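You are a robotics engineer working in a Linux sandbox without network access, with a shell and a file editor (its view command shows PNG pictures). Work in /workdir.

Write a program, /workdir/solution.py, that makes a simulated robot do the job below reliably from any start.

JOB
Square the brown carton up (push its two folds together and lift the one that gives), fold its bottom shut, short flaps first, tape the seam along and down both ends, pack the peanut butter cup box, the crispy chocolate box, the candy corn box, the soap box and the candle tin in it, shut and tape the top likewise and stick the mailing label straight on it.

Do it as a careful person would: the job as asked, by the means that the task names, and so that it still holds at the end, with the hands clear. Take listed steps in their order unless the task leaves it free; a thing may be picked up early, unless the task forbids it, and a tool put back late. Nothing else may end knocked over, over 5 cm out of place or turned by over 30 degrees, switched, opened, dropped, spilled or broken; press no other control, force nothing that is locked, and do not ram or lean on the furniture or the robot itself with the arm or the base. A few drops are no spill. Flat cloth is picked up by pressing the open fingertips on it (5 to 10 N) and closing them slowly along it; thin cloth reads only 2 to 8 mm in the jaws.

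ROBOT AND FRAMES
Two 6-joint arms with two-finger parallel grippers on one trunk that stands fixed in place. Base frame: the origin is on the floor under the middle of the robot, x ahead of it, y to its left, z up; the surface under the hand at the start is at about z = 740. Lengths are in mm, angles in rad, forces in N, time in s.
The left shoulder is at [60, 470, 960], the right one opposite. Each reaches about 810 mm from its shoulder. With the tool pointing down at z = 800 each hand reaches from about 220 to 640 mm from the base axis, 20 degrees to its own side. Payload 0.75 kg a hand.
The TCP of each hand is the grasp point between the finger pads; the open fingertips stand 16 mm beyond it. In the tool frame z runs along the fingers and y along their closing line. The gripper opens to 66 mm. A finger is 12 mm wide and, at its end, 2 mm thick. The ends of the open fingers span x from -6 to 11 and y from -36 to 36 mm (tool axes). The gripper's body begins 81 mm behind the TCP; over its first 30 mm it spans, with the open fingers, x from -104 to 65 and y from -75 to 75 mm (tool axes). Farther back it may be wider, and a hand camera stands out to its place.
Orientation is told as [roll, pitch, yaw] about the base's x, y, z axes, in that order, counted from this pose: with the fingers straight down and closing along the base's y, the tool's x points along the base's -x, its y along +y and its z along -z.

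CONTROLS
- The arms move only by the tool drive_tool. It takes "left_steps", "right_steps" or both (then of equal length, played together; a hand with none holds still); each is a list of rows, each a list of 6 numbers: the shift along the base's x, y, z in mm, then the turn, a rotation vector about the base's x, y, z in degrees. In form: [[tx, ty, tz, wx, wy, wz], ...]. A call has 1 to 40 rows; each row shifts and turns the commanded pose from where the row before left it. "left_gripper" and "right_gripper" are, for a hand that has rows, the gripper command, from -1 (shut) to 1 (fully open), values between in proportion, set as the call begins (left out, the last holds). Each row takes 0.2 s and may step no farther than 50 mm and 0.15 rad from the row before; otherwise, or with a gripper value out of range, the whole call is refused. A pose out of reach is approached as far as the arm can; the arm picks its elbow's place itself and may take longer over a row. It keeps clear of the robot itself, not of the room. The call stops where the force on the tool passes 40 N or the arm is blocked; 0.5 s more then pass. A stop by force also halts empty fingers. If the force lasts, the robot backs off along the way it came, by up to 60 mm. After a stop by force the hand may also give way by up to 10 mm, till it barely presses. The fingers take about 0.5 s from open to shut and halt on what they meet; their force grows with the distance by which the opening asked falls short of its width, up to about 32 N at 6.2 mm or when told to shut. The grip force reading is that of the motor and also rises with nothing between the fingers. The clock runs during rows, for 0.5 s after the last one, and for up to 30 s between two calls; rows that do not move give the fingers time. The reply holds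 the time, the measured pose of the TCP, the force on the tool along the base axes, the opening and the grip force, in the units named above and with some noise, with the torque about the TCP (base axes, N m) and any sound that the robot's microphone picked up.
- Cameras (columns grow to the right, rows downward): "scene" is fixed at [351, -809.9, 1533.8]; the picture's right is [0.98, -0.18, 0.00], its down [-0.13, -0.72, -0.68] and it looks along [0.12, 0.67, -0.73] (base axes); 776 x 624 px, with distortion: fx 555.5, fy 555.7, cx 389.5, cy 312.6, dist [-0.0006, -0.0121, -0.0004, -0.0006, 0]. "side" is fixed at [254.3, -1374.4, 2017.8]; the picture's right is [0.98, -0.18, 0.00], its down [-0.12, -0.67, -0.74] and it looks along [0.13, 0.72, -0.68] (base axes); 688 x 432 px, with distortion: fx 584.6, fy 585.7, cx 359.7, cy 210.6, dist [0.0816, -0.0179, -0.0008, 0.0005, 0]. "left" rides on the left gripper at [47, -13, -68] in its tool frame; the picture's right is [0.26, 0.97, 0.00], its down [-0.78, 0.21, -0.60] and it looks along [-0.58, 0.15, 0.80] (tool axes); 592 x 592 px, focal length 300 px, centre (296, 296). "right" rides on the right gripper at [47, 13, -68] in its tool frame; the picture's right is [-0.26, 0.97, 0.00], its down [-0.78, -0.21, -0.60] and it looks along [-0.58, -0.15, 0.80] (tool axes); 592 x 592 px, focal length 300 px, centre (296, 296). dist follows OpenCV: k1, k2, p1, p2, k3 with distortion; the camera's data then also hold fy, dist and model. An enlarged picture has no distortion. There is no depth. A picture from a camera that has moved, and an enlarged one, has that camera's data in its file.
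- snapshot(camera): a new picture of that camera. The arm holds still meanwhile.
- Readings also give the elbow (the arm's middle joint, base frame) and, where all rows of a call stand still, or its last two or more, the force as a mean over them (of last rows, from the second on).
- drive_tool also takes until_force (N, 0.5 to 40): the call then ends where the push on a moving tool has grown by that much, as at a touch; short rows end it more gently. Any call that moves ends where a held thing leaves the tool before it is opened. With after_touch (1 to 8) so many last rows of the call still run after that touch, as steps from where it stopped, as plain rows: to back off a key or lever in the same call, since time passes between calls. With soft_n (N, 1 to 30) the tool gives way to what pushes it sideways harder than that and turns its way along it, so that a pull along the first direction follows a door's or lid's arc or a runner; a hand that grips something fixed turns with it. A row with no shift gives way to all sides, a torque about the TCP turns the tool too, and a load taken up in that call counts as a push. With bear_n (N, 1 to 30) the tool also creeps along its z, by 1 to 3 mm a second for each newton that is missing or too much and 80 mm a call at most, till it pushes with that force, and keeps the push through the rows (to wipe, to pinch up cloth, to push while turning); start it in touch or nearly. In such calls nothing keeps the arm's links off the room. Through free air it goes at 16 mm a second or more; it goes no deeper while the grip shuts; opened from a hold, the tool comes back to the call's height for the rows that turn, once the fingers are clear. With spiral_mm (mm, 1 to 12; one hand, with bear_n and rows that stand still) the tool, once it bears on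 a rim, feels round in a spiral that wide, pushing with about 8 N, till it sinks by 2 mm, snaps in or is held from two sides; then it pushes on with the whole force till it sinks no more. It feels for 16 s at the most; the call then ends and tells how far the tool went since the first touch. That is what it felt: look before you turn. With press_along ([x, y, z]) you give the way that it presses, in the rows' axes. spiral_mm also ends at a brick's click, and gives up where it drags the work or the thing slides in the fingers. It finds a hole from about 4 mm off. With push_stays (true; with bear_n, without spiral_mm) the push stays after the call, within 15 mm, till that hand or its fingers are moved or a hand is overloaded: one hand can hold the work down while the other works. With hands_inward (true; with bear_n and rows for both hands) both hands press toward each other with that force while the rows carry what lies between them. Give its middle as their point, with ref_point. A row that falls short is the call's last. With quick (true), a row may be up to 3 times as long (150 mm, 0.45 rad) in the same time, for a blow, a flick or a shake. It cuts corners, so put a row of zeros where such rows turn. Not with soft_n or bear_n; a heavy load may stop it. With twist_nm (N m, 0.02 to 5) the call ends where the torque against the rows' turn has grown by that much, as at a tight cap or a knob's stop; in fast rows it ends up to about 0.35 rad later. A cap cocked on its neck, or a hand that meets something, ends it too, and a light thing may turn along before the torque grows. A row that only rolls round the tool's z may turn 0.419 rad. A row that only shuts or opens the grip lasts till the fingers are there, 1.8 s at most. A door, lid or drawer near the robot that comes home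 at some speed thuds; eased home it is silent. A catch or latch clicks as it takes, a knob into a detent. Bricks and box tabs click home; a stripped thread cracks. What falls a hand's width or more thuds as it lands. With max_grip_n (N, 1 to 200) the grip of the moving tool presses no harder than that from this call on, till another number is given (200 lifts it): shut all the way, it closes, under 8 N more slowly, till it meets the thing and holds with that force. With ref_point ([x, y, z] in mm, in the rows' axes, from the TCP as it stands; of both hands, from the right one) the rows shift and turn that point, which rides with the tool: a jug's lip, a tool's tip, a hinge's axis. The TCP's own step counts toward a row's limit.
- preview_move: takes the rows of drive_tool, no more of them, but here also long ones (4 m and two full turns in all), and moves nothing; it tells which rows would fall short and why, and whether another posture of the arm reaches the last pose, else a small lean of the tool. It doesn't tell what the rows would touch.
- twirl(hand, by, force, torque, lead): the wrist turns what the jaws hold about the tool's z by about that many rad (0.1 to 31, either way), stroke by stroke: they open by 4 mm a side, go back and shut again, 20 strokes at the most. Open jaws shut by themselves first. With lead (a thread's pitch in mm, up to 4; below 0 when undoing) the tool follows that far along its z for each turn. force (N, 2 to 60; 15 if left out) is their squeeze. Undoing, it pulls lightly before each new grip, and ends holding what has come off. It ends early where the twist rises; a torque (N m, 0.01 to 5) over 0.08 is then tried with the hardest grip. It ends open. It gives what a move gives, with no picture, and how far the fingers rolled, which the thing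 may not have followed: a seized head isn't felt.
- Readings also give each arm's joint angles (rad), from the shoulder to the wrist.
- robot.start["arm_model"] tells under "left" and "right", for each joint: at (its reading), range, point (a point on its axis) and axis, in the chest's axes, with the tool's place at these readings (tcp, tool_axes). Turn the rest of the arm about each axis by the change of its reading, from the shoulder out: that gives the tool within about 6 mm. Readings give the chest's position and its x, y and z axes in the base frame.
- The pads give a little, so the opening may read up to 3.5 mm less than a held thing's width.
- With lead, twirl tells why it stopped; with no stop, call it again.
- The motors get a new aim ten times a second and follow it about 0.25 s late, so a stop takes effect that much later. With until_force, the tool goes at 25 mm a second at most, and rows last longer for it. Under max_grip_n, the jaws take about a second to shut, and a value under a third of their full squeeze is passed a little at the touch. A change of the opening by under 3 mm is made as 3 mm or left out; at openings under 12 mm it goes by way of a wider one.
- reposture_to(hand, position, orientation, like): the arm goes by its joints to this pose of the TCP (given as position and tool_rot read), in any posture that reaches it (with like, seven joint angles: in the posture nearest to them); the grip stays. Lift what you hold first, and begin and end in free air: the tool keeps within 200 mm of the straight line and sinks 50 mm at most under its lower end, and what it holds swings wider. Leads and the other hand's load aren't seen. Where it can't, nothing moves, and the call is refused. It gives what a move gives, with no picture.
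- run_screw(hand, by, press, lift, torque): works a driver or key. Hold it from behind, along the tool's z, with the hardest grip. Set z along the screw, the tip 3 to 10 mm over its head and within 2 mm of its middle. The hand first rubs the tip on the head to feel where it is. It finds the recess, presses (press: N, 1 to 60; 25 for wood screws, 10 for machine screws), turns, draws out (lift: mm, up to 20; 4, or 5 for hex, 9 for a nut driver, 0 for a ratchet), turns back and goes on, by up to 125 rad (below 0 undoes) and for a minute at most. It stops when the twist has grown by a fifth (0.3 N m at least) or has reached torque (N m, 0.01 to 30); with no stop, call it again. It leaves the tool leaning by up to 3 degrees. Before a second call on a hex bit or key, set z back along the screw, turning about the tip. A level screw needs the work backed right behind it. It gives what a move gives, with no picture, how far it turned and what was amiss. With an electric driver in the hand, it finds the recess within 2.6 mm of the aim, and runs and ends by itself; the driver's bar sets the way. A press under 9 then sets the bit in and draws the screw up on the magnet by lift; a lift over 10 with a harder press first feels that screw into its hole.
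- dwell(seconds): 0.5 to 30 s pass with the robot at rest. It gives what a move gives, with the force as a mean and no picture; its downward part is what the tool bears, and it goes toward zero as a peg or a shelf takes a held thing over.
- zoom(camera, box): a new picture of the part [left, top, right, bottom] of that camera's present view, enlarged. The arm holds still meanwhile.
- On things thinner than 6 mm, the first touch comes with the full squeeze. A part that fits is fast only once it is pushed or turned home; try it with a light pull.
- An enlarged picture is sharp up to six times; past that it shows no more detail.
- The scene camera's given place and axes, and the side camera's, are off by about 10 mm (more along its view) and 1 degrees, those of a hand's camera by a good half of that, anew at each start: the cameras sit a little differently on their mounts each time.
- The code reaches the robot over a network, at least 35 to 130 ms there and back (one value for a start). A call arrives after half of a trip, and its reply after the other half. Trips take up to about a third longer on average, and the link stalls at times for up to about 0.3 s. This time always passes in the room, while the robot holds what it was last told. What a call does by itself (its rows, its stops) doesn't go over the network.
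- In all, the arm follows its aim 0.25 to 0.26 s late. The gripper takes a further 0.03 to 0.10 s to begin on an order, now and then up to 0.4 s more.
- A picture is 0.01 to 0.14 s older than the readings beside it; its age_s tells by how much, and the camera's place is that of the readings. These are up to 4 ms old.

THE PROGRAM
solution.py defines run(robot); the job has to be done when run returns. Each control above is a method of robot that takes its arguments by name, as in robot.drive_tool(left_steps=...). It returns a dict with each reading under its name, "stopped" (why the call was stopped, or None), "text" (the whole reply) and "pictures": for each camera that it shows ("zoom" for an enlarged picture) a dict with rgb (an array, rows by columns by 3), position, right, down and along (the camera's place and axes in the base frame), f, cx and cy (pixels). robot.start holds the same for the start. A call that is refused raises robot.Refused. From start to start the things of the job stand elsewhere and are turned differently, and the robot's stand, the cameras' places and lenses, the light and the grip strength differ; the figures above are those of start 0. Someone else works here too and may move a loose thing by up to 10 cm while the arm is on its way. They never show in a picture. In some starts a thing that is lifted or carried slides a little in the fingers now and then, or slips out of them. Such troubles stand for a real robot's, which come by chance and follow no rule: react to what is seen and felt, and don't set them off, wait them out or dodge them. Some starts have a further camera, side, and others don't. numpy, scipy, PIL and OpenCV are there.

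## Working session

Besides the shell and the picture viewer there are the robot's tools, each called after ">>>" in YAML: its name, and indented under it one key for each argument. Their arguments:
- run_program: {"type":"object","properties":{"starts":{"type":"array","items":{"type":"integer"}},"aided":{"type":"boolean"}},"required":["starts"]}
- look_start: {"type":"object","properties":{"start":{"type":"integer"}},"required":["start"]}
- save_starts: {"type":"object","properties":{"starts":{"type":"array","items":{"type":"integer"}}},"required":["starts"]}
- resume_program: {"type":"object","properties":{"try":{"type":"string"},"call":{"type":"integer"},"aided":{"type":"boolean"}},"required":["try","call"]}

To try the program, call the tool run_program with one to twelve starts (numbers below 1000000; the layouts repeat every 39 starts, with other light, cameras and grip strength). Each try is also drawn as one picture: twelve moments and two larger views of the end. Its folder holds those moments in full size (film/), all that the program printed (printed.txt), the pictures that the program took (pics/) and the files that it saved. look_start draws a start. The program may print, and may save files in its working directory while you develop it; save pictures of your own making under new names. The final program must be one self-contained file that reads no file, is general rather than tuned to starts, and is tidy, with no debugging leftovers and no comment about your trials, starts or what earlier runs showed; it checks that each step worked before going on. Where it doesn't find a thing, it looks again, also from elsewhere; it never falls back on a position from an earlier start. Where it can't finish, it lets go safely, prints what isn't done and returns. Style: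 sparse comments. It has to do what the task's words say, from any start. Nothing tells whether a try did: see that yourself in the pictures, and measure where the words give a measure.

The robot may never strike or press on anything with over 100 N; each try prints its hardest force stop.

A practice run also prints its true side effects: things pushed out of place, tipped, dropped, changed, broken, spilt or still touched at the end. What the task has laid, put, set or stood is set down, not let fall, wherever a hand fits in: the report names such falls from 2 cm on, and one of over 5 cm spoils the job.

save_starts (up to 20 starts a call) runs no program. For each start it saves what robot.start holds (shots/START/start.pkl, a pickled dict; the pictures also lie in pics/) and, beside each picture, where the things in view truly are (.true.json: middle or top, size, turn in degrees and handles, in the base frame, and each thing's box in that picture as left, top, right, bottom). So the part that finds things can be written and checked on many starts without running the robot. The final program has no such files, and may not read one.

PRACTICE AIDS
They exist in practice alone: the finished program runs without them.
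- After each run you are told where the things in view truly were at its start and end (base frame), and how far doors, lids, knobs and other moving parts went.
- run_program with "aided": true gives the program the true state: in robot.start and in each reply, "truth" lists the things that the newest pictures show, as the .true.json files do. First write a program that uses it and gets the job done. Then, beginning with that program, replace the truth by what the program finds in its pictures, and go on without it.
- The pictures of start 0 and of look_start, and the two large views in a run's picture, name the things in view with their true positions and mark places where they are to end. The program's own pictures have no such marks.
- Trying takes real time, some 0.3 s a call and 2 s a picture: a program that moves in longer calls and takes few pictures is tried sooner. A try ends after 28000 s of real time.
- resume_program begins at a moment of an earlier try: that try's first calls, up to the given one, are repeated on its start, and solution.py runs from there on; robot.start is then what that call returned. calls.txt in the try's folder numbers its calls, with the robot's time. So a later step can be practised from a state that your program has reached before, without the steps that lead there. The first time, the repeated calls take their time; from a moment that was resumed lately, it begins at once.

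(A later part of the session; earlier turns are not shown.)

>>> run_program:
  starts: [156,157,158,159,161,162,163,164,165,166,167,168]

```text
start 156: the program ran to its end; ended at 1070 s after 536 calls; force stops 0; side effects: none; picture: runs/115_start156/film.png
truly, at the start (base frame, mm): peanut butter cup box middle [618.0, 353.0, 760.0], turned -10.0 degrees; brown carton inside top [425.0, 34.0, 828.0], turned -106.0 degrees; crispy chocolate box middle [603.0, 262.0, 759.0], turned -8.0 degrees; candy corn box middle [485.0, 376.0, 761.0], turned -13.0 degrees; soap box middle [474.0, 284.0, 761.0], turned -10.0 degrees; candle tin middle [389.0, 337.0, 764.0], turned -100.0 degrees; mailing label middle [465.0, -544.0, 821.0], turned -96.0 degrees; brown carton back bottom flap middle [330.0, -115.0, 752.0], turned to 0.0 degrees (shut 90.0, open 0.0); brown carton right bottom flap middle [324.0, -150.0, 745.0], turned to -0.0 degrees (shut 90.0, open 0.0); brown carton back wall middle [420.0, -142.0, 752.0], turned to 178.0 degrees (shut 90.0, open 0.0); brown carton right wall middle [410.0, -176.0, 745.0], turned to 2.0 degrees (shut 90.0, open 0.0); brown carton front bottom flap middle [378.0, 48.0, 742.0], turned to 0.0 degrees (shut 90.0, open 0.0); brown carton left bottom flap middle [391.0, 80.0, 749.0], turned to 0.0 degrees (shut 90.0, open 0.0); brown carton back top flap middle [510.0, -168.0, 752.0], turned to 0.0 degrees (shut 90.0, open 0.0); brown carton left wall middle [477.0, 55.0, 749.0], turned to 2.0 degrees (shut 90.0, open 0.0); brown carton right top flap middle [497.0, -201.0, 745.0], turned to -0.0 degrees (shut 90.0, open 0.0)
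truly, at the end (base frame, mm): brown carton middle [436.0, 57.0, 792.0], turned -31.0 degrees; peanut butter cup box middle [348.0, -38.0, 761.0], turned -29.0 degrees; brown carton inside top [391.0, -18.0, 748.0], turned -31.0 degrees; crispy chocolate box middle [378.0, 33.0, 760.0], turned -31.0 degrees; candy corn box middle [379.0, 35.0, 788.0], turned -29.0 degrees; soap box middle [323.0, -14.0, 792.0], turned -29.0 degrees; candle tin middle [384.0, -50.0, 791.0], turned -108.0 degrees; mailing label middle [382.0, -58.0, 845.0], turned 59.0 degrees; brown carton back top flap middle [374.0, -58.0, 843.0], turned to 90.2 degrees (shut 90.0, open 0.0); brown carton left top flap middle [327.0, 22.0, 839.0], turned to 89.9 degrees (shut 90.0, open 0.0); brown carton front top flap middle [414.0, 20.0, 843.0], turned to 90.1 degrees (shut 90.0, open 0.0); brown carton back wall middle [352.0, -95.0, 792.0], turned to 92.2 degrees (shut 90.0, open 0.0); brown carton right top flap middle [461.0, -61.0, 837.0], turned to 93.1 degrees (shut 90.0, open 0.0); brown carton left wall middle [289.0, 43.0, 792.0], turned to 87.8 degrees (shut 90.0, open 0.0); brown carton right wall middle [499.0, -82.0, 792.0], turned to 87.8 degrees (shut 90.0, open 0.0); brown carton left bottom flap middle [327.0, 22.0, 745.0], turned to 89.7 degrees (shut 90.0, open 0.0)
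truly, parts that move: brown carton back bottom flap turns from 90 (shut) to 0 (open) degrees: 0 at the start, 0 to 90.5 on the way, 90 at the end; brown carton right bottom flap turns from 90 (shut) to 0 (open) degrees: -0 at the start, -0 to 155.7 on the way, 90.7 at the end; brown carton back wall turns from 90 (shut) to 0 (open) degrees: 178 at the start, 45 to 178 on the way, 92.2 at the end; brown carton right wall turns from 90 (shut) to 0 (open) degrees: 2 at the start, 2 to 135 on the way, 87.8 at the end; brown carton front bottom flap turns from 90 (shut) to 0 (open) degrees: 0 at the start, 0 to 90.5 on the way, 90 at the end; brown carton left bottom flap turns from 90 (shut) to 0 (open) degrees: 0 at the start, -0.3 to 155.9 on the way, 89.7 at the end; brown carton back top flap turns from 90 (shut) to 0 (open) degrees: 0 at the start, -1.6 to 90.3 on the way, 90.2 at the end; brown carton left wall turns from 90 (shut) to 0 (open) degrees: 2 at the start, 2 to 135 on the way, 87.8 at the end
The label is 0.7 degrees off straight.
The job is done.

start 157: the program ran to its end; ended at 1097 s after 533 calls; force stops 0; side effects: none; picture: runs/115_start157/film.png
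truly, at the start (base frame, mm): brown carton middle [394.0, 102.0, 742.0], turned -74.0 degrees; peanut butter cup box middle [414.0, 394.0, 760.0], turned -176.0 degrees; brown carton inside top [351.0, 89.0, 828.0], turned -74.0 degrees; crispy chocolate box middle [407.0, 487.0, 759.0], turned -174.0 degrees; candy corn box middle [548.0, 404.0, 761.0], turned -179.0 degrees; soap box middle [536.0, 497.0, 761.0], turned -176.0 degrees; candle tin middle [632.0, 466.0, 764.0], turned 94.0 degrees; mailing label middle [441.0, -427.0, 821.0], turned -91.0 degrees; brown carton front bottom flap middle [304.0, 75.0, 742.0], turned to 0.0 degrees (shut 90.0, open 0.0); brown carton back bottom flap middle [352.0, -87.0, 752.0], turned to 0.0 degrees (shut 90.0, open 0.0); brown carton left bottom flap middle [298.0, 110.0, 749.0], turned to 0.0 degrees (shut 90.0, open 0.0); brown carton back wall middle [442.0, -61.0, 752.0], turned to 178.0 degrees (shut 90.0, open 0.0); brown carton left wall middle [384.0, 136.0, 749.0], turned to 2.0 degrees (shut 90.0, open 0.0); brown carton right bottom flap middle [366.0, -120.0, 745.0], turned to -0.0 degrees (shut 90.0, open 0.0); brown carton right wall middle [452.0, -95.0, 745.0], turned to 2.0 degrees (shut 90.0, open 0.0); brown carton front top flap middle [484.0, 129.0, 742.0], turned to 0.0 degrees (shut 90.0, open 0.0)
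truly, at the end (base frame, mm): brown carton middle [437.0, 58.0, 792.0], turned -30.0 degrees; peanut butter cup box middle [353.0, -44.0, 760.0], turned 152.0 degrees; brown carton inside top [393.0, -17.0, 748.0], turned -30.0 degrees; crispy chocolate box middle [377.0, 32.0, 760.0], turned 149.0 degrees; candy corn box middle [378.0, 37.0, 788.0], turned 151.0 degrees; soap box middle [325.0, -16.0, 792.0], turned 149.0 degrees; candle tin middle [382.0, -47.0, 791.0], turned 66.0 degrees; mailing label middle [380.0, -54.0, 845.0], turned 59.0 degrees; brown carton back top flap middle [377.0, -58.0, 843.0], turned to 90.2 degrees (shut 90.0, open 0.0); brown carton left top flap middle [329.0, 23.0, 839.0], turned to 89.9 degrees (shut 90.0, open 0.0); brown carton front top flap middle [415.0, 21.0, 843.0], turned to 90.1 degrees (shut 90.0, open 0.0); brown carton back wall middle [355.0, -95.0, 792.0], turned to 92.2 degrees (shut 90.0, open 0.0); brown carton right top flap middle [463.0, -60.0, 837.0], turned to 92.8 degrees (shut 90.0, open 0.0); brown carton left wall middle [291.0, 43.0, 792.0], turned to 87.8 degrees (shut 90.0, open 0.0); black tape gun middle [442.0, -287.0, 775.0], turned -2.0 degrees; brown carton right wall middle [501.0, -80.0, 792.0], turned to 87.8 degrees (shut 90.0, open 0.0)
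truly, parts that move: brown carton front bottom flap turns from 90 (shut) to 0 (open) degrees: 0 at the start, 0 to 90.5 on the way, 90 at the end; brown carton back bottom flap turns from 90 (shut) to 0 (open) degrees: 0 at the start, 0 to 90.5 on the way, 90 at the end; brown carton left bottom flap turns from 90 (shut) to 0 (open) degrees: 0 at the start, -0.3 to 154.3 on the way, 89.7 at the end; brown carton back wall turns from 90 (shut) to 0 (open) degrees: 178 at the start, 45 to 178 on the way, 92.2 at the end; brown carton left wall turns from 90 (shut) to 0 (open) degrees: 2 at the start, 2 to 135 on the way, 87.8 at the end; brown carton right bottom flap turns from 90 (shut) to 0 (open) degrees: -0 at the start, -0 to 155 on the way, 90 at the end; brown carton right wall turns from 90 (shut) to 0 (open) degrees: 2 at the start, 2 to 135 on the way, 87.8 at the end; brown carton front top flap turns from 90 (shut) to 0 (open) degrees: 0 at the start, 0 to 90.3 on the way, 90.1 at the end
The label is 0.7 degrees off straight.
The job is done.

start 158: the program ran to its end; ended at 863 s after 490 calls; force stops 0; side effects: none; picture: runs/115_start158/film.png
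truly, at the start (base frame, mm): brown carton middle [442.0, 1.0, 742.0], turned -102.0 degrees; peanut butter cup box middle [337.0, 436.0, 760.0], turned 96.0 degrees; brown carton inside top [399.0, 10.0, 828.0], turned -102.0 degrees; crispy chocolate box middle [430.0, 445.0, 759.0], turned 98.0 degrees; candy corn box middle [350.0, 302.0, 761.0], turned 93.0 degrees; soap box middle [442.0, 316.0, 761.0], turned 96.0 degrees; candle tin middle [413.0, 219.0, 764.0], turned 6.0 degrees; mailing label middle [490.0, -537.0, 821.0], turned -79.0 degrees; brown carton back bottom flap middle [314.0, -145.0, 752.0], turned to 0.0 degrees (shut 90.0, open 0.0); brown carton front bottom flap middle [351.0, 21.0, 742.0], turned to 0.0 degrees (shut 90.0, open 0.0); brown carton back wall middle [406.0, -165.0, 752.0], turned to 178.0 degrees (shut 90.0, open 0.0); brown carton left bottom flap middle [362.0, 54.0, 749.0], turned to 0.0 degrees (shut 90.0, open 0.0); brown carton left wall middle [450.0, 35.0, 749.0], turned to 2.0 degrees (shut 90.0, open 0.0); treat board middle [391.0, 346.0, 743.0], turned 6.0 degrees; brown carton back top flap middle [498.0, -185.0, 752.0], turned to 0.0 degrees (shut 90.0, open 0.0); brown carton front top flap middle [534.0, -19.0, 742.0], turned to 0.0 degrees (shut 90.0, open 0.0)
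truly, at the end (base frame, mm): brown carton middle [404.0, -31.0, 792.0], turned -93.0 degrees; peanut butter cup box middle [276.0, 2.0, 761.0], turned 90.0 degrees; brown carton inside top [317.0, -27.0, 748.0], turned -93.0 degrees; crispy chocolate box middle [354.0, 14.0, 760.0], turned 86.0 degrees; candy corn box middle [358.0, 8.0, 788.0], turned 88.0 degrees; soap box middle [289.0, 48.0, 790.0], turned 87.0 degrees; candle tin middle [442.0, 163.0, 766.0], turned -95.0 degrees; mailing label middle [490.0, -537.0, 821.0], turned -79.0 degrees; brown carton right top flap middle [312.0, -152.0, 882.0], turned to -0.6 degrees (shut 90.0, open 0.0); brown carton left top flap middle [323.0, 91.0, 882.0], turned to 1.5 degrees (shut 90.0, open 0.0); brown carton back top flap middle [231.0, -29.0, 886.0], turned to 0.8 degrees (shut 90.0, open 0.0); brown carton right wall middle [312.0, -152.0, 792.0], turned to 87.8 degrees (shut 90.0, open 0.0); brown carton left wall middle [323.0, 92.0, 792.0], turned to 87.8 degrees (shut 90.0, open 0.0); brown carton front top flap middle [404.0, -31.0, 886.0], turned to 0.0 degrees (shut 90.0, open 0.0); brown carton back wall middle [230.0, -29.0, 792.0], turned to 92.2 degrees (shut 90.0, open 0.0); brown carton right bottom flap middle [312.0, -109.0, 747.0], turned to 91.5 degrees (shut 90.0, open 0.0)
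truly, parts that move: brown carton back bottom flap turns from 90 (shut) to 0 (open) degrees: 0 at the start, 0 to 90.4 on the way, 90.1 at the end; brown carton front bottom flap turns from 90 (shut) to 0 (open) degrees: 0 at the start, 0 to 90.6 on the way, 90.2 at the end; brown carton back wall turns from 90 (shut) to 0 (open) degrees: 178 at the start, 45 to 178 on the way, 92.2 at the end; brown carton left bottom flap turns from 90 (shut) to 0 (open) degrees: 0 at the start, -1.7 to 156.3 on the way, 89.9 at the end; brown carton left wall turns from 90 (shut) to 0 (open) degrees: 2 at the start, 2 to 135 on the way, 87.8 at the end; brown carton back top flap turns from 90 (shut) to 0 (open) degrees: 0 at the start, -0.6 to 1.4 on the way, 0.8 at the end; brown carton front top flap turns from 90 (shut) to 0 (open) degrees: 0 at the start, -0.1 to 2.3 on the way, 0 at the end; brown carton right wall turns from 90 (shut) to 0 (open) degrees: 2 at the start, 2 to 92.4 on the way, 87.8 at the end
Trying to pack the soap box: stopped in row 5 (left hand): the held thing left the tool; the commanded pose is now the measured one
Trying to pack the candle tin: the candle tin is not in the hand
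Trying to pack the candle tin: the candle tin is not in the hand
Trying to pack the candle tin: the candle tin is not in the hand
Trying to pack the candle tin: the candle tin is not in the hand
Trying to pack the candle tin: the candle tin is not in the hand
Trying to pack the candle tin: the candle tin is not in the hand
Trying to pack the candle tin: the candle tin is not in the hand
Not done: pack the candle tin, fold the top's short flaps, fold the top's long flaps, tape the top, lay the label on it, press the label down.

start 159: the program ran to its end; ended at 1099 s after 524 calls; force stops 0; side effects: none; picture: runs/115_start159/film.png
truly, at the start (base frame, mm): brown carton middle [460.0, 84.0, 742.0], turned -97.0 degrees; peanut butter cup box middle [536.0, 356.0, 760.0], turned -151.0 degrees; brown carton inside top [416.0, 89.0, 829.0], turned -97.0 degrees; crispy chocolate box middle [490.0, 437.0, 759.0], turned -149.0 degrees; candy corn box middle [654.0, 422.0, 761.0], turned -154.0 degrees; soap box middle [604.0, 500.0, 761.0], turned -151.0 degrees; candle tin middle [704.0, 513.0, 764.0], turned 119.0 degrees; mailing label middle [482.0, -419.0, 821.0], turned -88.0 degrees; brown carton back bottom flap middle [347.0, -74.0, 752.0], turned to 0.0 degrees (shut 90.0, open 0.0); brown carton right bottom flap middle [347.0, -109.0, 745.0], turned to -0.0 degrees (shut 90.0, open 0.0); brown carton back wall middle [440.0, -85.0, 752.0], turned to 178.0 degrees (shut 90.0, open 0.0); brown carton front bottom flap middle [367.0, 95.0, 742.0], turned to 0.0 degrees (shut 90.0, open 0.0); brown carton left bottom flap middle [375.0, 129.0, 749.0], turned to 0.0 degrees (shut 90.0, open 0.0); brown carton left wall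 middle [464.0, 119.0, 749.0], turned to 2.0 degrees (shut 90.0, open 0.0); brown carton back top flap middle [534.0, -95.0, 752.0], turned to 0.0 degrees (shut 90.0, open 0.0); treat board middle [597.0, 441.0, 743.0], turned 119.0 degrees
truly, at the end (base frame, mm): brown carton middle [438.0, 53.0, 792.0], turned -32.0 degrees; peanut butter cup box middle [348.0, -38.0, 761.0], turned 149.0 degrees; brown carton inside top [391.0, -20.0, 748.0], turned -32.0 degrees; crispy chocolate box middle [374.0, 35.0, 760.0], turned -32.0 degrees; candy corn box middle [381.0, 33.0, 788.0], turned 147.0 degrees; soap box middle [316.0, -10.0, 790.0], turned 149.0 degrees; candle tin middle [377.0, -46.0, 793.0], turned 58.0 degrees; mailing label middle [372.0, -55.0, 845.0], turned 57.0 degrees; brown carton left top flap middle [328.0, 21.0, 839.0], turned to 89.9 degrees (shut 90.0, open 0.0); brown carton back top flap middle [373.0, -61.0, 843.0], turned to 90.2 degrees (shut 90.0, open 0.0); brown carton front top flap middle [415.0, 16.0, 843.0], turned to 90.2 degrees (shut 90.0, open 0.0); brown carton back wall middle [350.0, -97.0, 792.0], turned to 92.2 degrees (shut 90.0, open 0.0); brown carton right top flap middle [460.0, -66.0, 835.0], turned to 95.1 degrees (shut 90.0, open 0.0); brown carton left wall middle [291.0, 43.0, 792.0], turned to 87.8 degrees (shut 90.0, open 0.0); brown carton right wall middle [497.0, -87.0, 792.0], turned to 87.8 degrees (shut 90.0, open 0.0); brown carton left bottom flap middle [328.0, 21.0, 745.0], turned to 89.7 degrees (shut 90.0, open 0.0)
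truly, parts that move: brown carton back bottom flap turns from 90 (shut) to 0 (open) degrees: 0 at the start, 0 to 90.6 on the way, 90 at the end; brown carton right bottom flap turns from 90 (shut) to 0 (open) degrees: -0 at the start, -0.6 to 156.8 on the way, 91.3 at the end; brown carton back wall turns from 90 (shut) to 0 (open) degrees: 178 at the start, 45 to 178 on the way, 92.2 at the end; brown carton front bottom flap turns from 90 (shut) to 0 (open) degrees: 0 at the start, 0 to 90.6 on the way, 90 at the end; brown carton left bottom flap turns from 90 (shut) to 0 (open) degrees: 0 at the start, -1.1 to 156.7 on the way, 89.7 at the end; brown carton left wall turns from 90 (shut) to 0 (open) degrees: 2 at the start, 2 to 135 on the way, 87.8 at the end; brown carton back top flap turns from 90 (shut) to 0 (open) degrees: 0 at the start, -0.6 to 90.4 on the way, 90.2 at the end; brown carton front top flap turns from 90 (shut) to 0 (open) degrees: 0 at the start, -0.7 to 90.3 on the way, 90.2 at the end
The label is 0.3 degrees off straight.
The job is done.

start 161: the program ran to its end; ended at 1028 s after 505 calls; force stops 0; side effects: none; picture: runs/115_start161/film.png
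truly, at the start (base frame, mm): brown carton middle [373.0, 165.0, 742.0], turned -75.0 degrees; peanut butter cup box middle [529.0, 491.0, 760.0], turned -11.0 degrees; brown carton inside top [330.0, 154.0, 828.0], turned -75.0 degrees; crispy chocolate box middle [511.0, 400.0, 759.0], turned -9.0 degrees; candy corn box middle [396.0, 517.0, 761.0], turned -14.0 degrees; soap box middle [383.0, 425.0, 761.0], turned -11.0 degrees; candle tin middle [299.0, 481.0, 764.0], turned -101.0 degrees; mailing label middle [414.0, -385.0, 821.0], turned -93.0 degrees; brown carton back bottom flap middle [326.0, -23.0, 752.0], turned to 0.0 degrees (shut 90.0, open 0.0); brown carton front bottom flap middle [282.0, 141.0, 742.0], turned to 0.0 degrees (shut 90.0, open 0.0); brown carton back wall middle [416.0, 1.0, 752.0], turned to 178.0 degrees (shut 90.0, open 0.0); brown carton left bottom flap middle [277.0, 176.0, 749.0], turned to 0.0 degrees (shut 90.0, open 0.0); brown carton left wall middle [364.0, 199.0, 749.0], turned to 2.0 degrees (shut 90.0, open 0.0); brown carton back top flap middle [507.0, 25.0, 752.0], turned to 0.0 degrees (shut 90.0, open 0.0); brown carton front top flap middle [463.0, 189.0, 742.0], turned to 0.0 degrees (shut 90.0, open 0.0); brown carton left top flap middle [450.0, 222.0, 749.0], turned to 0.0 degrees (shut 90.0, open 0.0)
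truly, at the end (base frame, mm): brown carton middle [420.0, 67.0, 792.0], turned -29.0 degrees; peanut butter cup box middle [335.0, -27.0, 761.0], turned -27.0 degrees; brown carton inside top [377.0, -9.0, 748.0], turned -29.0 degrees; crispy chocolate box middle [366.0, 38.0, 760.0], turned -30.0 degrees; candy corn box middle [362.0, 44.0, 788.0], turned -29.0 degrees; soap box middle [310.0, -7.0, 792.0], turned -29.0 degrees; candle tin middle [370.0, -41.0, 791.0], turned -131.0 degrees; mailing label middle [365.0, -45.0, 845.0], turned 60.0 degrees; brown carton back top flap middle [362.0, -50.0, 843.0], turned to 90.2 degrees (shut 90.0, open 0.0); brown carton left top flap middle [312.0, 30.0, 839.0], turned to 89.9 degrees (shut 90.0, open 0.0); brown carton front top flap middle [399.0, 29.0, 843.0], turned to 90.2 degrees (shut 90.0, open 0.0); brown carton back wall middle [340.0, -87.0, 792.0], turned to 92.2 degrees (shut 90.0, open 0.0); brown carton right top flap middle [448.0, -50.0, 836.0], turned to 94.1 degrees (shut 90.0, open 0.0); brown carton left wall middle [274.0, 49.0, 792.0], turned to 87.8 degrees (shut 90.0, open 0.0); black tape gun middle [419.0, -243.0, 775.0], turned -3.0 degrees; brown carton right wall middle [486.0, -70.0, 792.0], turned to 87.8 degrees (shut 90.0, open 0.0)
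truly, parts that move: brown carton back bottom flap turns from 90 (shut) to 0 (open) degrees: 0 at the start, 0 to 90.5 on the way, 90 at the end; brown carton front bottom flap turns from 90 (shut) to 0 (open) degrees: 0 at the start, 0 to 90.5 on the way, 90 at the end; brown carton back wall turns from 90 (shut) to 0 (open) degrees: 178 at the start, 45 to 178 on the way, 92.2 at the end; brown carton left bottom flap turns from 90 (shut) to 0 (open) degrees: 0 at the start, -0.4 to 154.6 on the way, 89.7 at the end; brown carton left wall turns from 90 (shut) to 0 (open) degrees: 2 at the start, 2 to 135 on the way, 87.8 at the end; brown carton back top flap turns from 90 (shut) to 0 (open) degrees: 0 at the start, -1 to 90.3 on the way, 90.2 at the end; brown carton front top flap turns from 90 (shut) to 0 (open) degrees: 0 at the start, 0 to 90.3 on the way, 90.2 at the end; brown carton left top flap turns from 90 (shut) to 0 (open) degrees: 0 at the start, 0 to 102.5 on the way, 89.9 at the end
The label is 0.0 degrees off straight.
The job is done.

start 162: the program ran to its end; ended at 1074 s after 516 calls; force stops 0; side effects: none; picture: runs/115_start162/film.png
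truly, at the start (base frame, mm): brown carton middle [483.0, 37.0, 742.0], turned -93.0 degrees; peanut butter cup box middle [678.0, 377.0, 760.0], turned -36.0 degrees; brown carton inside top [439.0, 40.0, 829.0], turned -93.0 degrees; crispy chocolate box middle [624.0, 302.0, 759.0], turned -34.0 degrees; candy corn box middle [568.0, 456.0, 761.0], turned -39.0 degrees; soap box middle [518.0, 377.0, 761.0], turned -36.0 degrees; candle tin middle [465.0, 463.0, 764.0], turned -126.0 degrees; mailing label middle [503.0, -470.0, 821.0], turned -98.0 degrees; treat board middle [574.0, 396.0, 743.0], turned -126.0 degrees; brown carton back bottom flap middle [380.0, -127.0, 752.0], turned to 0.0 degrees (shut 90.0, open 0.0); brown carton front bottom flap middle [389.0, 42.0, 742.0], turned to -0.0 degrees (shut 90.0, open 0.0); brown carton left bottom flap middle [395.0, 77.0, 749.0], turned to 0.0 degrees (shut 90.0, open 0.0); brown carton right bottom flap middle [381.0, -162.0, 745.0], turned to 0.2 degrees (shut 90.0, open 0.0); brown carton back wall middle [473.0, -133.0, 752.0], turned to 178.0 degrees (shut 90.0, open 0.0); brown carton left wall middle [485.0, 72.0, 749.0], turned to 2.0 degrees (shut 90.0, open 0.0); brown carton back top flap middle [567.0, -138.0, 752.0], turned to 0.0 degrees (shut 90.0, open 0.0)
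truly, at the end (base frame, mm): brown carton middle [490.0, 15.0, 792.0], turned -37.0 degrees; peanut butter cup box middle [398.0, -71.0, 760.0], turned -35.0 degrees; brown carton inside top [439.0, -55.0, 748.0], turned -37.0 degrees; crispy chocolate box middle [431.0, -4.0, 760.0], turned -37.0 degrees; candy corn box middle [429.0, 0.0, 788.0], turned -36.0 degrees; soap box middle [371.0, -46.0, 792.0], turned -37.0 degrees; candle tin middle [426.0, -85.0, 791.0], turned -162.0 degrees; mailing label middle [424.0, -93.0, 845.0], turned 53.0 degrees; brown carton left top flap middle [379.0, -8.0, 839.0], turned to 89.9 degrees (shut 90.0, open 0.0); brown carton back top flap middle [418.0, -94.0, 843.0], turned to 90.2 degrees (shut 90.0, open 0.0); brown carton front top flap middle [465.0, -20.0, 843.0], turned to 90.2 degrees (shut 90.0, open 0.0); brown carton back wall middle [392.0, -128.0, 792.0], turned to 92.2 degrees (shut 90.0, open 0.0); brown carton right top flap middle [504.0, -105.0, 835.0], turned to 95.2 degrees (shut 90.0, open 0.0); brown carton left wall middle [343.0, 16.0, 792.0], turned to 87.8 degrees (shut 90.0, open 0.0); brown carton right wall middle [539.0, -129.0, 792.0], turned to 87.8 degrees (shut 90.0, open 0.0); brown carton left bottom flap middle [379.0, -8.0, 745.0], turned to 89.7 degrees (shut 90.0, open 0.0)
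truly, parts that move: brown carton back bottom flap turns from 90 (shut) to 0 (open) degrees: 0 at the start, 0 to 90.5 on the way, 90 at the end; brown carton front bottom flap turns from 90 (shut) to 0 (open) degrees: -0 at the start, -0 to 90.5 on the way, 90 at the end; brown carton left bottom flap turns from 90 (shut) to 0 (open) degrees: 0 at the start, -0.4 to 156.3 on the way, 89.7 at the end; brown carton right bottom flap turns from 90 (shut) to 0 (open) degrees: 0.2 at the start, -0.4 to 156.2 on the way, 91 at the end; brown carton back wall turns from 90 (shut) to 0 (open) degrees: 178 at the start, 45 to 178 on the way, 92.2 at the end; brown carton left wall turns from 90 (shut) to 0 (open) degrees: 2 at the start, 2 to 135 on the way, 87.8 at the end; brown carton back top flap turns from 90 (shut) to 0 (open) degrees: 0 at the start, -1.5 to 90.3 on the way, 90.2 at the end; brown carton left top flap turns from 90 (shut) to 0 (open) degrees: 0 at the start, -0.3 to 103.9 on the way, 89.9 at the end
The label is 0.3 degrees off straight.
The job is done.

start 163: the program ran to its end; ended at 1057 s after 520 calls; force stops 0; side effects: none; picture: runs/115_start163/film.png
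truly, at the start (base frame, mm): brown carton middle [409.0, 48.0, 742.0], turned -81.0 degrees; peanut butter cup box middle [497.0, 298.0, 760.0], turned -79.0 degrees; brown carton inside top [365.0, 41.0, 828.0], turned -81.0 degrees; crispy chocolate box middle [406.0, 281.0, 759.0], turned -77.0 degrees; candy corn box middle [472.0, 431.0, 761.0], turned -82.0 degrees; soap box middle [381.0, 408.0, 761.0], turned -79.0 degrees; candle tin middle [401.0, 507.0, 764.0], turned -169.0 degrees; mailing label middle [451.0, -493.0, 821.0], turned -86.0 degrees; brown carton front bottom flap middle [316.0, 34.0, 742.0], turned to 0.0 degrees (shut 90.0, open 0.0); brown carton back bottom flap middle [343.0, -134.0, 752.0], turned to 0.0 degrees (shut 90.0, open 0.0); brown carton left bottom flap middle [315.0, 69.0, 749.0], turned to 0.0 degrees (shut 90.0, open 0.0); brown carton back wall middle [435.0, -120.0, 752.0], turned to 178.0 degrees (shut 90.0, open 0.0); brown carton left wall middle [404.0, 83.0, 749.0], turned to 2.0 degrees (shut 90.0, open 0.0); treat board middle [435.0, 383.0, 743.0], turned -169.0 degrees; brown carton front top flap middle [502.0, 63.0, 742.0], turned to 0.0 degrees (shut 90.0, open 0.0); brown carton back top flap middle [528.0, -105.0, 752.0], turned to 0.0 degrees (shut 90.0, open 0.0)
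truly, at the end (base frame, mm): brown carton middle [435.0, 54.0, 792.0], turned -30.0 degrees; peanut butter cup box middle [346.0, -40.0, 761.0], turned -27.0 degrees; brown carton inside top [392.0, -21.0, 748.0], turned -30.0 degrees; crispy chocolate box middle [379.0, 26.0, 760.0], turned -30.0 degrees; candy corn box middle [380.0, 29.0, 788.0], turned -30.0 degrees; soap box middle [317.0, -15.0, 790.0], turned -28.0 degrees; candle tin middle [378.0, -52.0, 793.0], turned 156.0 degrees; mailing label middle [379.0, -57.0, 845.0], turned 60.0 degrees; brown carton back top flap middle [376.0, -62.0, 843.0], turned to 90.2 degrees (shut 90.0, open 0.0); brown carton left top flap middle [327.0, 18.0, 839.0], turned to 89.9 degrees (shut 90.0, open 0.0); brown carton front top flap middle [414.0, 17.0, 843.0], turned to 90.2 degrees (shut 90.0, open 0.0); brown carton back wall middle [354.0, -99.0, 792.0], turned to 92.2 degrees (shut 90.0, open 0.0); brown carton right top flap middle [462.0, -63.0, 836.0], turned to 93.9 degrees (shut 90.0, open 0.0); brown carton left wall middle [289.0, 38.0, 792.0], turned to 87.8 degrees (shut 90.0, open 0.0); brown carton right wall middle [500.0, -83.0, 792.0], turned to 87.8 degrees (shut 90.0, open 0.0); brown carton left bottom flap middle [327.0, 18.0, 745.0], turned to 89.7 degrees (shut 90.0, open 0.0)
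truly, parts that move: brown carton front bottom flap turns from 90 (shut) to 0 (open) degrees: 0 at the start, 0 to 90.4 on the way, 90 at the end; brown carton back bottom flap turns from 90 (shut) to 0 (open) degrees: 0 at the start, 0 to 90.5 on the way, 90 at the end; brown carton left bottom flap turns from 90 (shut) to 0 (open) degrees: 0 at the start, -0.5 to 154.6 on the way, 89.7 at the end; brown carton back wall turns from 90 (shut) to 0 (open) degrees: 178 at the start, 45 to 178 on the way, 92.2 at the end; brown carton left wall turns from 90 (shut) to 0 (open) degrees: 2 at the start, 2 to 135 on the way, 87.8 at the end; brown carton front top flap turns from 90 (shut) to 0 (open) degrees: 0 at the start, -0.4 to 90.3 on the way, 90.2 at the end; brown carton back top flap turns from 90 (shut) to 0 (open) degrees: 0 at the start, -1.1 to 90.3 on the way, 90.2 at the end; brown carton right bottom flap turns from 90 (shut) to 0 (open) degrees: -0 at the start, -0.6 to 156.6 on the way, 91.2 at the end
The label is 0.3 degrees off straight.
The job is done.

start 164: the program ran to its end; ended at 1111 s after 563 calls; force stops 0; side effects: none; picture: runs/115_start164/film.png
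truly, at the start (base frame, mm): brown carton middle [362.0, 100.0, 742.0], turned -101.0 degrees; peanut butter cup box middle [638.0, 424.0, 760.0], turned -37.0 degrees; brown carton inside top [318.0, 108.0, 829.0], turned -101.0 degrees; crispy chocolate box middle [581.0, 350.0, 759.0], turned -35.0 degrees; candy corn box middle [530.0, 506.0, 761.0], turned -40.0 degrees; soap box middle [478.0, 429.0, 761.0], turned -37.0 degrees; candle tin middle [427.0, 516.0, 764.0], turned -127.0 degrees; mailing label middle [418.0, -411.0, 821.0], turned -95.0 degrees; brown carton back bottom flap middle [238.0, -49.0, 752.0], turned to 0.0 degrees (shut 90.0, open 0.0); brown carton back wall middle [330.0, -67.0, 752.0], turned to 178.0 degrees (shut 90.0, open 0.0); brown carton right bottom flap middle [235.0, -85.0, 745.0], turned to -0.0 degrees (shut 90.0, open 0.0); brown carton right wall middle [324.0, -102.0, 745.0], turned to 2.0 degrees (shut 90.0, open 0.0); brown carton front bottom flap middle [270.0, 118.0, 742.0], turned to 0.1 degrees (shut 90.0, open 0.0); brown carton back top flap middle [422.0, -85.0, 752.0], turned to 0.0 degrees (shut 90.0, open 0.0); brown carton left bottom flap middle [280.0, 151.0, 749.0], turned to 0.0 degrees (shut 90.0, open 0.0); treat board middle [535.0, 446.0, 743.0], turned -127.0 degrees
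truly, at the end (base frame, mm): brown carton middle [424.0, 70.0, 792.0], turned -30.0 degrees; peanut butter cup box middle [340.0, -27.0, 761.0], turned -27.0 degrees; brown carton inside top [381.0, -5.0, 748.0], turned -30.0 degrees; crispy chocolate box middle [365.0, 47.0, 760.0], turned -29.0 degrees; candy corn box middle [365.0, 48.0, 788.0], turned -28.0 degrees; soap box middle [314.0, -4.0, 792.0], turned -29.0 degrees; candle tin middle [373.0, -36.0, 791.0], turned -163.0 degrees; mailing label middle [369.0, -45.0, 845.0], turned 60.0 degrees; brown carton back top flap middle [365.0, -46.0, 843.0], turned to 90.2 degrees (shut 90.0, open 0.0); brown carton left top flap middle [316.0, 33.0, 839.0], turned to 89.9 degrees (shut 90.0, open 0.0); brown carton front top flap middle [402.0, 33.0, 843.0], turned to 90.2 degrees (shut 90.0, open 0.0); brown carton back wall middle [343.0, -84.0, 792.0], turned to 92.2 degrees (shut 90.0, open 0.0); brown carton right top flap middle [451.0, -47.0, 835.0], turned to 94.9 degrees (shut 90.0, open 0.0); brown carton left wall middle [277.0, 53.0, 792.0], turned to 87.8 degrees (shut 90.0, open 0.0); black tape gun middle [432.0, -269.0, 775.0], turned -6.0 degrees; brown carton right wall middle [489.0, -67.0, 792.0], turned to 87.8 degrees (shut 90.0, open 0.0)
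truly, parts that move: brown carton back bottom flap turns from 90 (shut) to 0 (open) degrees: 0 at the start, 0 to 90.6 on the way, 90 at the end; brown carton back wall turns from 90 (shut) to 0 (open) degrees: 178 at the start, 45 to 178 on the way, 92.2 at the end; brown carton right bottom flap turns from 90 (shut) to 0 (open) degrees: -0 at the start, -0 to 157.1 on the way, 91.2 at the end; brown carton right wall turns from 90 (shut) to 0 (open) degrees: 2 at the start, 2 to 135 on the way, 87.8 at the end; brown carton front bottom flap turns from 90 (shut) to 0 (open) degrees: 0.1 at the start, 0.1 to 90.5 on the way, 90 at the end; brown carton back top flap turns from 90 (shut) to 0 (open) degrees: 0 at the start, -0.2 to 90.3 on the way, 90.2 at the end; brown carton left bottom flap turns from 90 (shut) to 0 (open) degrees: 0 at the start, -1.2 to 156.4 on the way, 89.7 at the end; brown carton left wall turns from 90 (shut) to 0 (open) degrees: 2 at the start, 2 to 135 on the way, 87.8 at the end
Trying to find the things: the table's edge is not to be seen
The label is 0.4 degrees off straight.
The job is done.

start 165: the program ran to its end; ended at 1058 s after 488 calls; force stops 0; side effects: none; picture: runs/115_start165/film.png
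truly, at the start (base frame, mm): brown carton middle [440.0, 94.0, 742.0], turned -110.0 degrees; peanut butter cup box middle [446.0, 312.0, 760.0], turned -161.0 degrees; brown carton inside top [398.0, 109.0, 828.0], turned -110.0 degrees; crispy chocolate box middle [416.0, 400.0, 759.0], turned -159.0 degrees; candy corn box middle [574.0, 356.0, 761.0], turned -164.0 degrees; soap box middle [539.0, 442.0, 761.0], turned -161.0 degrees; candle tin middle [639.0, 437.0, 764.0], turned 109.0 degrees; mailing label middle [502.0, -467.0, 821.0], turned -73.0 degrees; brown carton back bottom flap middle [295.0, -35.0, 752.0], turned to 0.0 degrees (shut 90.0, open 0.0); brown carton right bottom flap middle [287.0, -69.0, 745.0], turned to -0.0 degrees (shut 90.0, open 0.0); brown carton back wall middle [383.0, -66.0, 752.0], turned to 178.0 degrees (shut 90.0, open 0.0); treat board middle [521.0, 386.0, 743.0], turned 109.0 degrees; brown carton right wall middle [371.0, -99.0, 745.0], turned to 2.0 degrees (shut 90.0, open 0.0); brown carton front bottom flap middle [352.0, 125.0, 742.0], turned to 0.0 degrees (shut 90.0, open 0.0); brown carton left bottom flap middle [367.0, 157.0, 749.0], turned to 0.0 degrees (shut 90.0, open 0.0); brown carton left wall middle [452.0, 127.0, 749.0], turned to 2.0 degrees (shut 90.0, open 0.0)
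truly, at the end (base frame, mm): brown carton middle [438.0, 51.0, 792.0], turned -32.0 degrees; peanut butter cup box middle [353.0, -39.0, 761.0], turned 148.0 degrees; brown carton inside top [392.0, -22.0, 748.0], turned -32.0 degrees; crispy chocolate box middle [381.0, 31.0, 760.0], turned 147.0 degrees; candy corn box middle [381.0, 30.0, 788.0], turned 150.0 degrees; soap box middle [325.0, -20.0, 791.0], turned 147.0 degrees; candle tin middle [384.0, -54.0, 791.0], turned 81.0 degrees; mailing label middle [376.0, -60.0, 845.0], turned 57.0 degrees; brown carton left top flap middle [329.0, 19.0, 839.0], turned to 89.9 degrees (shut 90.0, open 0.0); brown carton back top flap middle [374.0, -63.0, 843.0], turned to 90.1 degrees (shut 90.0, open 0.0); brown carton front top flap middle [415.0, 14.0, 843.0], turned to 90.2 degrees (shut 90.0, open 0.0); brown carton back wall middle [351.0, -99.0, 792.0], turned to 92.2 degrees (shut 90.0, open 0.0); brown carton right top flap middle [460.0, -68.0, 835.0], turned to 95.1 degrees (shut 90.0, open 0.0); brown carton left wall middle [292.0, 41.0, 792.0], turned to 87.8 degrees (shut 90.0, open 0.0); brown carton right wall middle [498.0, -89.0, 792.0], turned to 87.8 degrees (shut 90.0, open 0.0); brown carton left bottom flap middle [329.0, 19.0, 745.0], turned to 89.7 degrees (shut 90.0, open 0.0)
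truly, parts that move: brown carton back bottom flap turns from 90 (shut) to 0 (open) degrees: 0 at the start, 0 to 90.4 on the way, 90 at the end; brown carton right bottom flap turns from 90 (shut) to 0 (open) degrees: -0 at the start, -0.4 to 156.6 on the way, 90.9 at the end; brown carton back wall turns from 90 (shut) to 0 (open) degrees: 178 at the start, 45 to 178 on the way, 92.2 at the end; brown carton right wall turns from 90 (shut) to 0 (open) degrees: 2 at the start, 2 to 135 on the way, 87.8 at the end; brown carton front bottom flap turns from 90 (shut) to 0 (open) degrees: 0 at the start, 0 to 90.5 on the way, 90 at the end; brown carton left bottom flap turns from 90 (shut) to 0 (open) degrees: 0 at the start, -0.6 to 156.7 on the way, 89.7 at the end; brown carton left wall turns from 90 (shut) to 0 (open) degrees: 2 at the start, 2 to 135 on the way, 87.8 at the end; brown carton right top flap turns from 90 (shut) to 0 (open) degrees: -0 at the start, -0.9 to 156.9 on the way, 95.1 at the end
The label is 0.1 degrees off straight.
The job is done.

start 166: the program ran to its end; ended at 1094 s after 524 calls; force stops 0; side effects: none; picture: runs/115_start166/film.png
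truly, at the start (base frame, mm): brown carton middle [401.0, 53.0, 742.0], turned -95.0 degrees; peanut butter cup box middle [482.0, 500.0, 760.0], turned 61.0 degrees; brown carton inside top [357.0, 57.0, 828.0], turned -95.0 degrees; crispy chocolate box middle [564.0, 455.0, 759.0], turned 63.0 degrees; candy corn box middle [417.0, 382.0, 761.0], turned 58.0 degrees; soap box middle [501.0, 341.0, 761.0], turned 61.0 degrees; candle tin middle [423.0, 278.0, 764.0], turned -29.0 degrees; mailing label middle [477.0, -487.0, 821.0], turned -88.0 degrees; brown carton back wall middle [385.0, -116.0, 752.0], turned to 178.0 degrees (shut 90.0, open 0.0); brown carton back bottom flap middle [292.0, -108.0, 752.0], turned to 0.0 degrees (shut 90.0, open 0.0); brown carton front bottom flap middle [307.0, 62.0, 742.0], turned to 0.0 degrees (shut 90.0, open 0.0); brown carton left wall middle [404.0, 88.0, 749.0], turned to 2.0 degrees (shut 90.0, open 0.0); treat board middle [476.0, 395.0, 743.0], turned -29.0 degrees; brown carton left bottom flap middle [315.0, 96.0, 749.0], turned to 0.0 degrees (shut 90.0, open 0.0); brown carton back top flap middle [479.0, -125.0, 752.0], turned to 0.0 degrees (shut 90.0, open 0.0); brown carton front top flap middle [494.0, 44.0, 742.0], turned to 0.0 degrees (shut 90.0, open 0.0)
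truly, at the end (base frame, mm): brown carton middle [437.0, 61.0, 792.0], turned -30.0 degrees; peanut butter cup box middle [350.0, -32.0, 761.0], turned 152.0 degrees; brown carton inside top [394.0, -14.0, 748.0], turned -30.0 degrees; crispy chocolate box middle [377.0, 39.0, 760.0], turned 150.0 degrees; candy corn box middle [377.0, 36.0, 788.0], turned 152.0 degrees; soap box middle [326.0, -17.0, 792.0], turned 153.0 degrees; candle tin middle [386.0, -49.0, 790.0], turned -29.0 degrees; mailing label middle [376.0, -50.0, 845.0], turned 60.0 degrees; brown carton back top flap middle [378.0, -55.0, 843.0], turned to 90.2 degrees (shut 90.0, open 0.0); brown carton left top flap middle [329.0, 25.0, 839.0], turned to 89.9 degrees (shut 90.0, open 0.0); brown carton front top flap middle [415.0, 24.0, 843.0], turned to 90.2 degrees (shut 90.0, open 0.0); brown carton back wall middle [357.0, -93.0, 792.0], turned to 92.2 degrees (shut 90.0, open 0.0); brown carton right top flap middle [464.0, -56.0, 837.0], turned to 93.2 degrees (shut 90.0, open 0.0); brown carton left wall middle [291.0, 44.0, 792.0], turned to 87.8 degrees (shut 90.0, open 0.0); brown carton right wall middle [503.0, -76.0, 792.0], turned to 87.8 degrees (shut 90.0, open 0.0); brown carton left bottom flap middle [329.0, 25.0, 745.0], turned to 89.7 degrees (shut 90.0, open 0.0)
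truly, parts that move: brown carton back wall turns from 90 (shut) to 0 (open) degrees: 178 at the start, 45 to 178 on the way, 92.2 at the end; brown carton back bottom flap turns from 90 (shut) to 0 (open) degrees: 0 at the start, 0 to 90.5 on the way, 90 at the end; brown carton front bottom flap turns from 90 (shut) to 0 (open) degrees: 0 at the start, 0 to 90.5 on the way, 90 at the end; brown carton left wall turns from 90 (shut) to 0 (open) degrees: 2 at the start, 2 to 135 on the way, 87.8 at the end; brown carton left bottom flap turns from 90 (shut) to 0 (open) degrees: 0 at the start, -0.7 to 155.1 on the way, 89.7 at the end; brown carton back top flap turns from 90 (shut) to 0 (open) degrees: 0 at the start, -1.1 to 90.3 on the way, 90.2 at the end; brown carton front top flap turns from 90 (shut) to 0 (open) degrees: 0 at the start, -0.2 to 90.3 on the way, 90.2 at the end; brown carton right wall turns from 90 (shut) to 0 (open) degrees: 2 at the start, 2 to 92.5 on the way, 87.8 at the end
The label is 1.0 degrees off straight.
The job is done.

start 167: the program ran to its end; ended at 1058 s after 528 calls; force stops 0; side effects: none; picture: runs/115_start167/film.png
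truly, at the start (base frame, mm): brown carton middle [485.0, 77.0, 742.0], turned -88.0 degrees; peanut butter cup box middle [612.0, 384.0, 760.0], turned -25.0 degrees; brown carton inside top [440.0, 75.0, 828.0], turned -88.0 degrees; crispy chocolate box middle [573.0, 300.0, 759.0], turned -23.0 degrees; candy corn box middle [489.0, 441.0, 761.0], turned -28.0 degrees; soap box middle [455.0, 355.0, 761.0], turned -25.0 degrees; candle tin middle [386.0, 428.0, 764.0], turned -115.0 degrees; mailing label middle [449.0, -497.0, 821.0], turned -93.0 degrees; brown carton back bottom flap middle [398.0, -97.0, 752.0], turned to 0.0 degrees (shut 90.0, open 0.0); brown carton front bottom flap middle [391.0, 73.0, 742.0], turned to 0.0 degrees (shut 90.0, open 0.0); brown carton right bottom flap middle [403.0, -132.0, 745.0], turned to -0.0 degrees (shut 90.0, open 0.0); brown carton left bottom flap middle [394.0, 108.0, 749.0], turned to 0.0 degrees (shut 90.0, open 0.0); brown carton back wall middle [492.0, -93.0, 752.0], turned to 178.0 degrees (shut 90.0, open 0.0); brown carton right wall middle [493.0, -128.0, 745.0], turned to 2.0 degrees (shut 90.0, open 0.0); brown carton left wall middle [484.0, 112.0, 749.0], turned to 2.0 degrees (shut 90.0, open 0.0); brown carton back top flap middle [586.0, -89.0, 752.0], turned to 0.0 degrees (shut 90.0, open 0.0)
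truly, at the end (base frame, mm): brown carton middle [439.0, 50.0, 792.0], turned -32.0 degrees; peanut butter cup box middle [353.0, -40.0, 761.0], turned -30.0 degrees; brown carton inside top [393.0, -24.0, 748.0], turned -32.0 degrees; crispy chocolate box middle [382.0, 31.0, 760.0], turned -30.0 degrees; candy corn box middle [386.0, 28.0, 788.0], turned -32.0 degrees; soap box middle [323.0, -21.0, 792.0], turned -29.0 degrees; candle tin middle [387.0, -57.0, 790.0], turned -136.0 degrees; mailing label middle [378.0, -61.0, 845.0], turned 58.0 degrees; brown carton left top flap middle [330.0, 17.0, 839.0], turned to 89.9 degrees (shut 90.0, open 0.0); brown carton back top flap middle [376.0, -64.0, 843.0], turned to 90.1 degrees (shut 90.0, open 0.0); brown carton front top flap middle [416.0, 13.0, 843.0], turned to 90.1 degrees (shut 90.0, open 0.0); brown carton back wall middle [353.0, -101.0, 792.0], turned to 92.2 degrees (shut 90.0, open 0.0); brown carton right top flap middle [462.0, -68.0, 837.0], turned to 92.3 degrees (shut 90.0, open 0.0); brown carton left wall middle [292.0, 38.0, 792.0], turned to 87.8 degrees (shut 90.0, open 0.0); brown carton right wall middle [500.0, -90.0, 792.0], turned to 87.8 degrees (shut 90.0, open 0.0); brown carton left bottom flap middle [330.0, 17.0, 745.0], turned to 89.7 degrees (shut 90.0, open 0.0)
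truly, parts that move: brown carton back bottom flap turns from 90 (shut) to 0 (open) degrees: 0 at the start, 0 to 90.5 on the way, 90 at the end; brown carton front bottom flap turns from 90 (shut) to 0 (open) degrees: 0 at the start, 0 to 90.5 on the way, 90 at the end; brown carton right bottom flap turns from 90 (shut) to 0 (open) degrees: -0 at the start, -0 to 154.8 on the way, 90.1 at the end; brown carton left bottom flap turns from 90 (shut) to 0 (open) degrees: 0 at the start, -0.5 to 155.2 on the way, 89.7 at the end; brown carton back wall turns from 90 (shut) to 0 (open) degrees: 178 at the start, 45 to 178 on the way, 92.2 at the end; brown carton right wall turns from 90 (shut) to 0 (open) degrees: 2 at the start, 2 to 135 on the way, 87.8 at the end; brown carton left wall turns from 90 (shut) to 0 (open) degrees: 2 at the start, 2 to 135 on the way, 87.8 at the end; brown carton back top flap turns from 90 (shut) to 0 (open) degrees: 0 at the start, 0 to 90.3 on the way, 90.1 at the end
The label is 0.1 degrees off straight.
The job is done.

start 168: the program ran to its end; ended at 1052 s after 536 calls; force stops 0; side effects: none; picture: runs/115_start168/film.png
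truly, at the start (base frame, mm): brown carton middle [376.0, 118.0, 742.0], turned -82.0 degrees; peanut butter cup box middle [635.0, 433.0, 760.0], turned -34.0 degrees; brown carton inside top [332.0, 112.0, 829.0], turned -82.0 degrees; crispy chocolate box middle [584.0, 356.0, 759.0], turned -32.0 degrees; candy corn box middle [522.0, 508.0, 761.0], turned -37.0 degrees; soap box middle [475.0, 428.0, 761.0], turned -34.0 degrees; candle tin middle [419.0, 511.0, 764.0], turned -124.0 degrees; mailing label middle [399.0, -413.0, 821.0], turned -102.0 degrees; brown carton back wall middle [400.0, -50.0, 752.0], turned to 178.0 degrees (shut 90.0, open 0.0); brown carton back bottom flap middle [308.0, -63.0, 752.0], turned to -0.0 degrees (shut 90.0, open 0.0); brown carton right wall middle [405.0, -85.0, 745.0], turned to 2.0 degrees (shut 90.0, open 0.0); brown carton right bottom flap middle [316.0, -98.0, 745.0], turned to 0.4 degrees (shut 90.0, open 0.0); brown carton back top flap middle [493.0, -37.0, 752.0], turned to 0.0 degrees (shut 90.0, open 0.0); brown carton front bottom flap middle [284.0, 105.0, 742.0], turned to 0.0 degrees (shut 90.0, open 0.0); brown carton right top flap middle [494.0, -72.0, 745.0], turned to -0.0 degrees (shut 90.0, open 0.0); brown carton left wall middle [372.0, 153.0, 749.0], turned to 2.0 degrees (shut 90.0, open 0.0)
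truly, at the end (base frame, mm): brown carton middle [422.0, 64.0, 792.0], turned -29.0 degrees; peanut butter cup box middle [340.0, -32.0, 761.0], turned -27.0 degrees; brown carton inside top [379.0, -12.0, 748.0], turned -29.0 degrees; crispy chocolate box middle [363.0, 40.0, 760.0], turned -29.0 degrees; candy corn box middle [362.0, 40.0, 788.0], turned -30.0 degrees; soap box middle [312.0, -9.0, 792.0], turned -31.0 degrees; candle tin middle [371.0, -45.0, 791.0], turned -160.0 degrees; mailing label middle [363.0, -48.0, 845.0], turned 61.0 degrees; brown carton back top flap middle [364.0, -53.0, 843.0], turned to 90.2 degrees (shut 90.0, open 0.0); brown carton left top flap middle [314.0, 26.0, 839.0], turned to 89.9 degrees (shut 90.0, open 0.0); brown carton front top flap middle [401.0, 26.0, 843.0], turned to 90.1 degrees (shut 90.0, open 0.0); brown carton back wall middle [343.0, -91.0, 792.0], turned to 92.2 degrees (shut 90.0, open 0.0); brown carton right top flap middle [450.0, -53.0, 838.0], turned to 91.2 degrees (shut 90.0, open 0.0); brown carton left wall middle [276.0, 46.0, 792.0], turned to 87.8 degrees (shut 90.0, open 0.0); black tape gun middle [424.0, -275.0, 775.0], turned -12.0 degrees; brown carton right wall middle [489.0, -73.0, 792.0], turned to 87.8 degrees (shut 90.0, open 0.0)
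truly, parts that move: brown carton back wall turns from 90 (shut) to 0 (open) degrees: 178 at the start, 45 to 178 on the way, 92.2 at the end; brown carton back bottom flap turns from 90 (shut) to 0 (open) degrees: -0 at the start, -1 to 90.5 on the way, 90 at the end; brown carton right wall turns from 90 (shut) to 0 (open) degrees: 2 at the start, 2 to 135 on the way, 87.8 at the end; brown carton right bottom flap turns from 90 (shut) to 0 (open) degrees: 0.4 at the start, -0.3 to 155.6 on the way, 90.3 at the end; brown carton back top flap turns from 90 (shut) to 0 (open) degrees: 0 at the start, -0.2 to 90.3 on the way, 90.2 at the end; brown carton front bottom flap turns from 90 (shut) to 0 (open) degrees: 0 at the start, 0 to 90.5 on the way, 90 at the end; brown carton right top flap turns from 90 (shut) to 0 (open) degrees: -0 at the start, -0 to 151.1 on the way, 91.2 at the end; brown carton left wall turns from 90 (shut) to 0 (open) degrees: 2 at the start, 2 to 135 on the way, 87.8 at the end
The label is 0.3 degrees off straight.
The job is done.
```

```bash
cd /workdir; ls runs/115_start158 runs/115_start158/pics | head -120 | tr '\n' ' '; echo; grep -n "left the tool" -B6 -A30 runs/115_start158/calls.txt | cut -c1-160 | head -70; head -5 runs/115_start158/calls.txt | cut -c1-200
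```

```text
runs/115_start158: calls.txt film film.png pics printed.txt solution.py  runs/115_start158/pics: 000_left.json 000_left.png 000_right.json 000_right.png 000_scene.json 000_scene.png 000_side.json 000_side.png 004_left.json 004_left.png 005_right.json 005_right.png 008_left.json 008_left.png 009_right.json 009_right.png 011_left.json 011_left.png 012_right.json 012_right.png 015_left.json 015_left.png 016_right.json 016_right.png 018_left.json 018_left.png 019_right.json 019_right.png 022_left.json 022_left.png 023_right.json 023_right.png 025_left.json 025_left.png 026_right.json 026_right.png 030_left.json 030_left.png 031_right.json 031_right.png 043_left.json 043_left.png 044_right.json 044_right.png 057_left.json 057_left.png 058_right.json 058_right.png 086_left.json 086_left.png 087_right.json 087_right.png 100_left.json 100_left.png 101_right.json 101_right.png 113_left.json 113_left.png 114_right.json 114_right.png 126_left.json 126_left.png 127_right.json 127_right.png 140_left.json 140_left.png 141_right.json 141_right.png 143_right.json 143_right.png 145_right.json 145_right.png 155_left.json 155_left.png 156_right.json 156_right.png 220_left.json 220_left.png 221_right.json 221_right.png 223_left.json 223_left.png 224_right.json 224_right.png 234_left.json 234_left.png 235_right.json 235_right.png 245_left.json 245_left.png 246_right.json 246_right.png 249_left.json 249_left.png 250_right.json 250_right.png 262_left.json 262_left.png 263_right.json 263_right.png 265_left.json 265_left.png 269_left.json 269_left.png 284_left.json 284_left.png 288_left.json 288_left.png 289_right.json 289_right.png 291_left.json 
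1 1.0 s reposture_to
2 2.4 s reposture_to
3 3.2 s drive_tool
4 3.3 s snapshot
5 3.4 s snapshot
```

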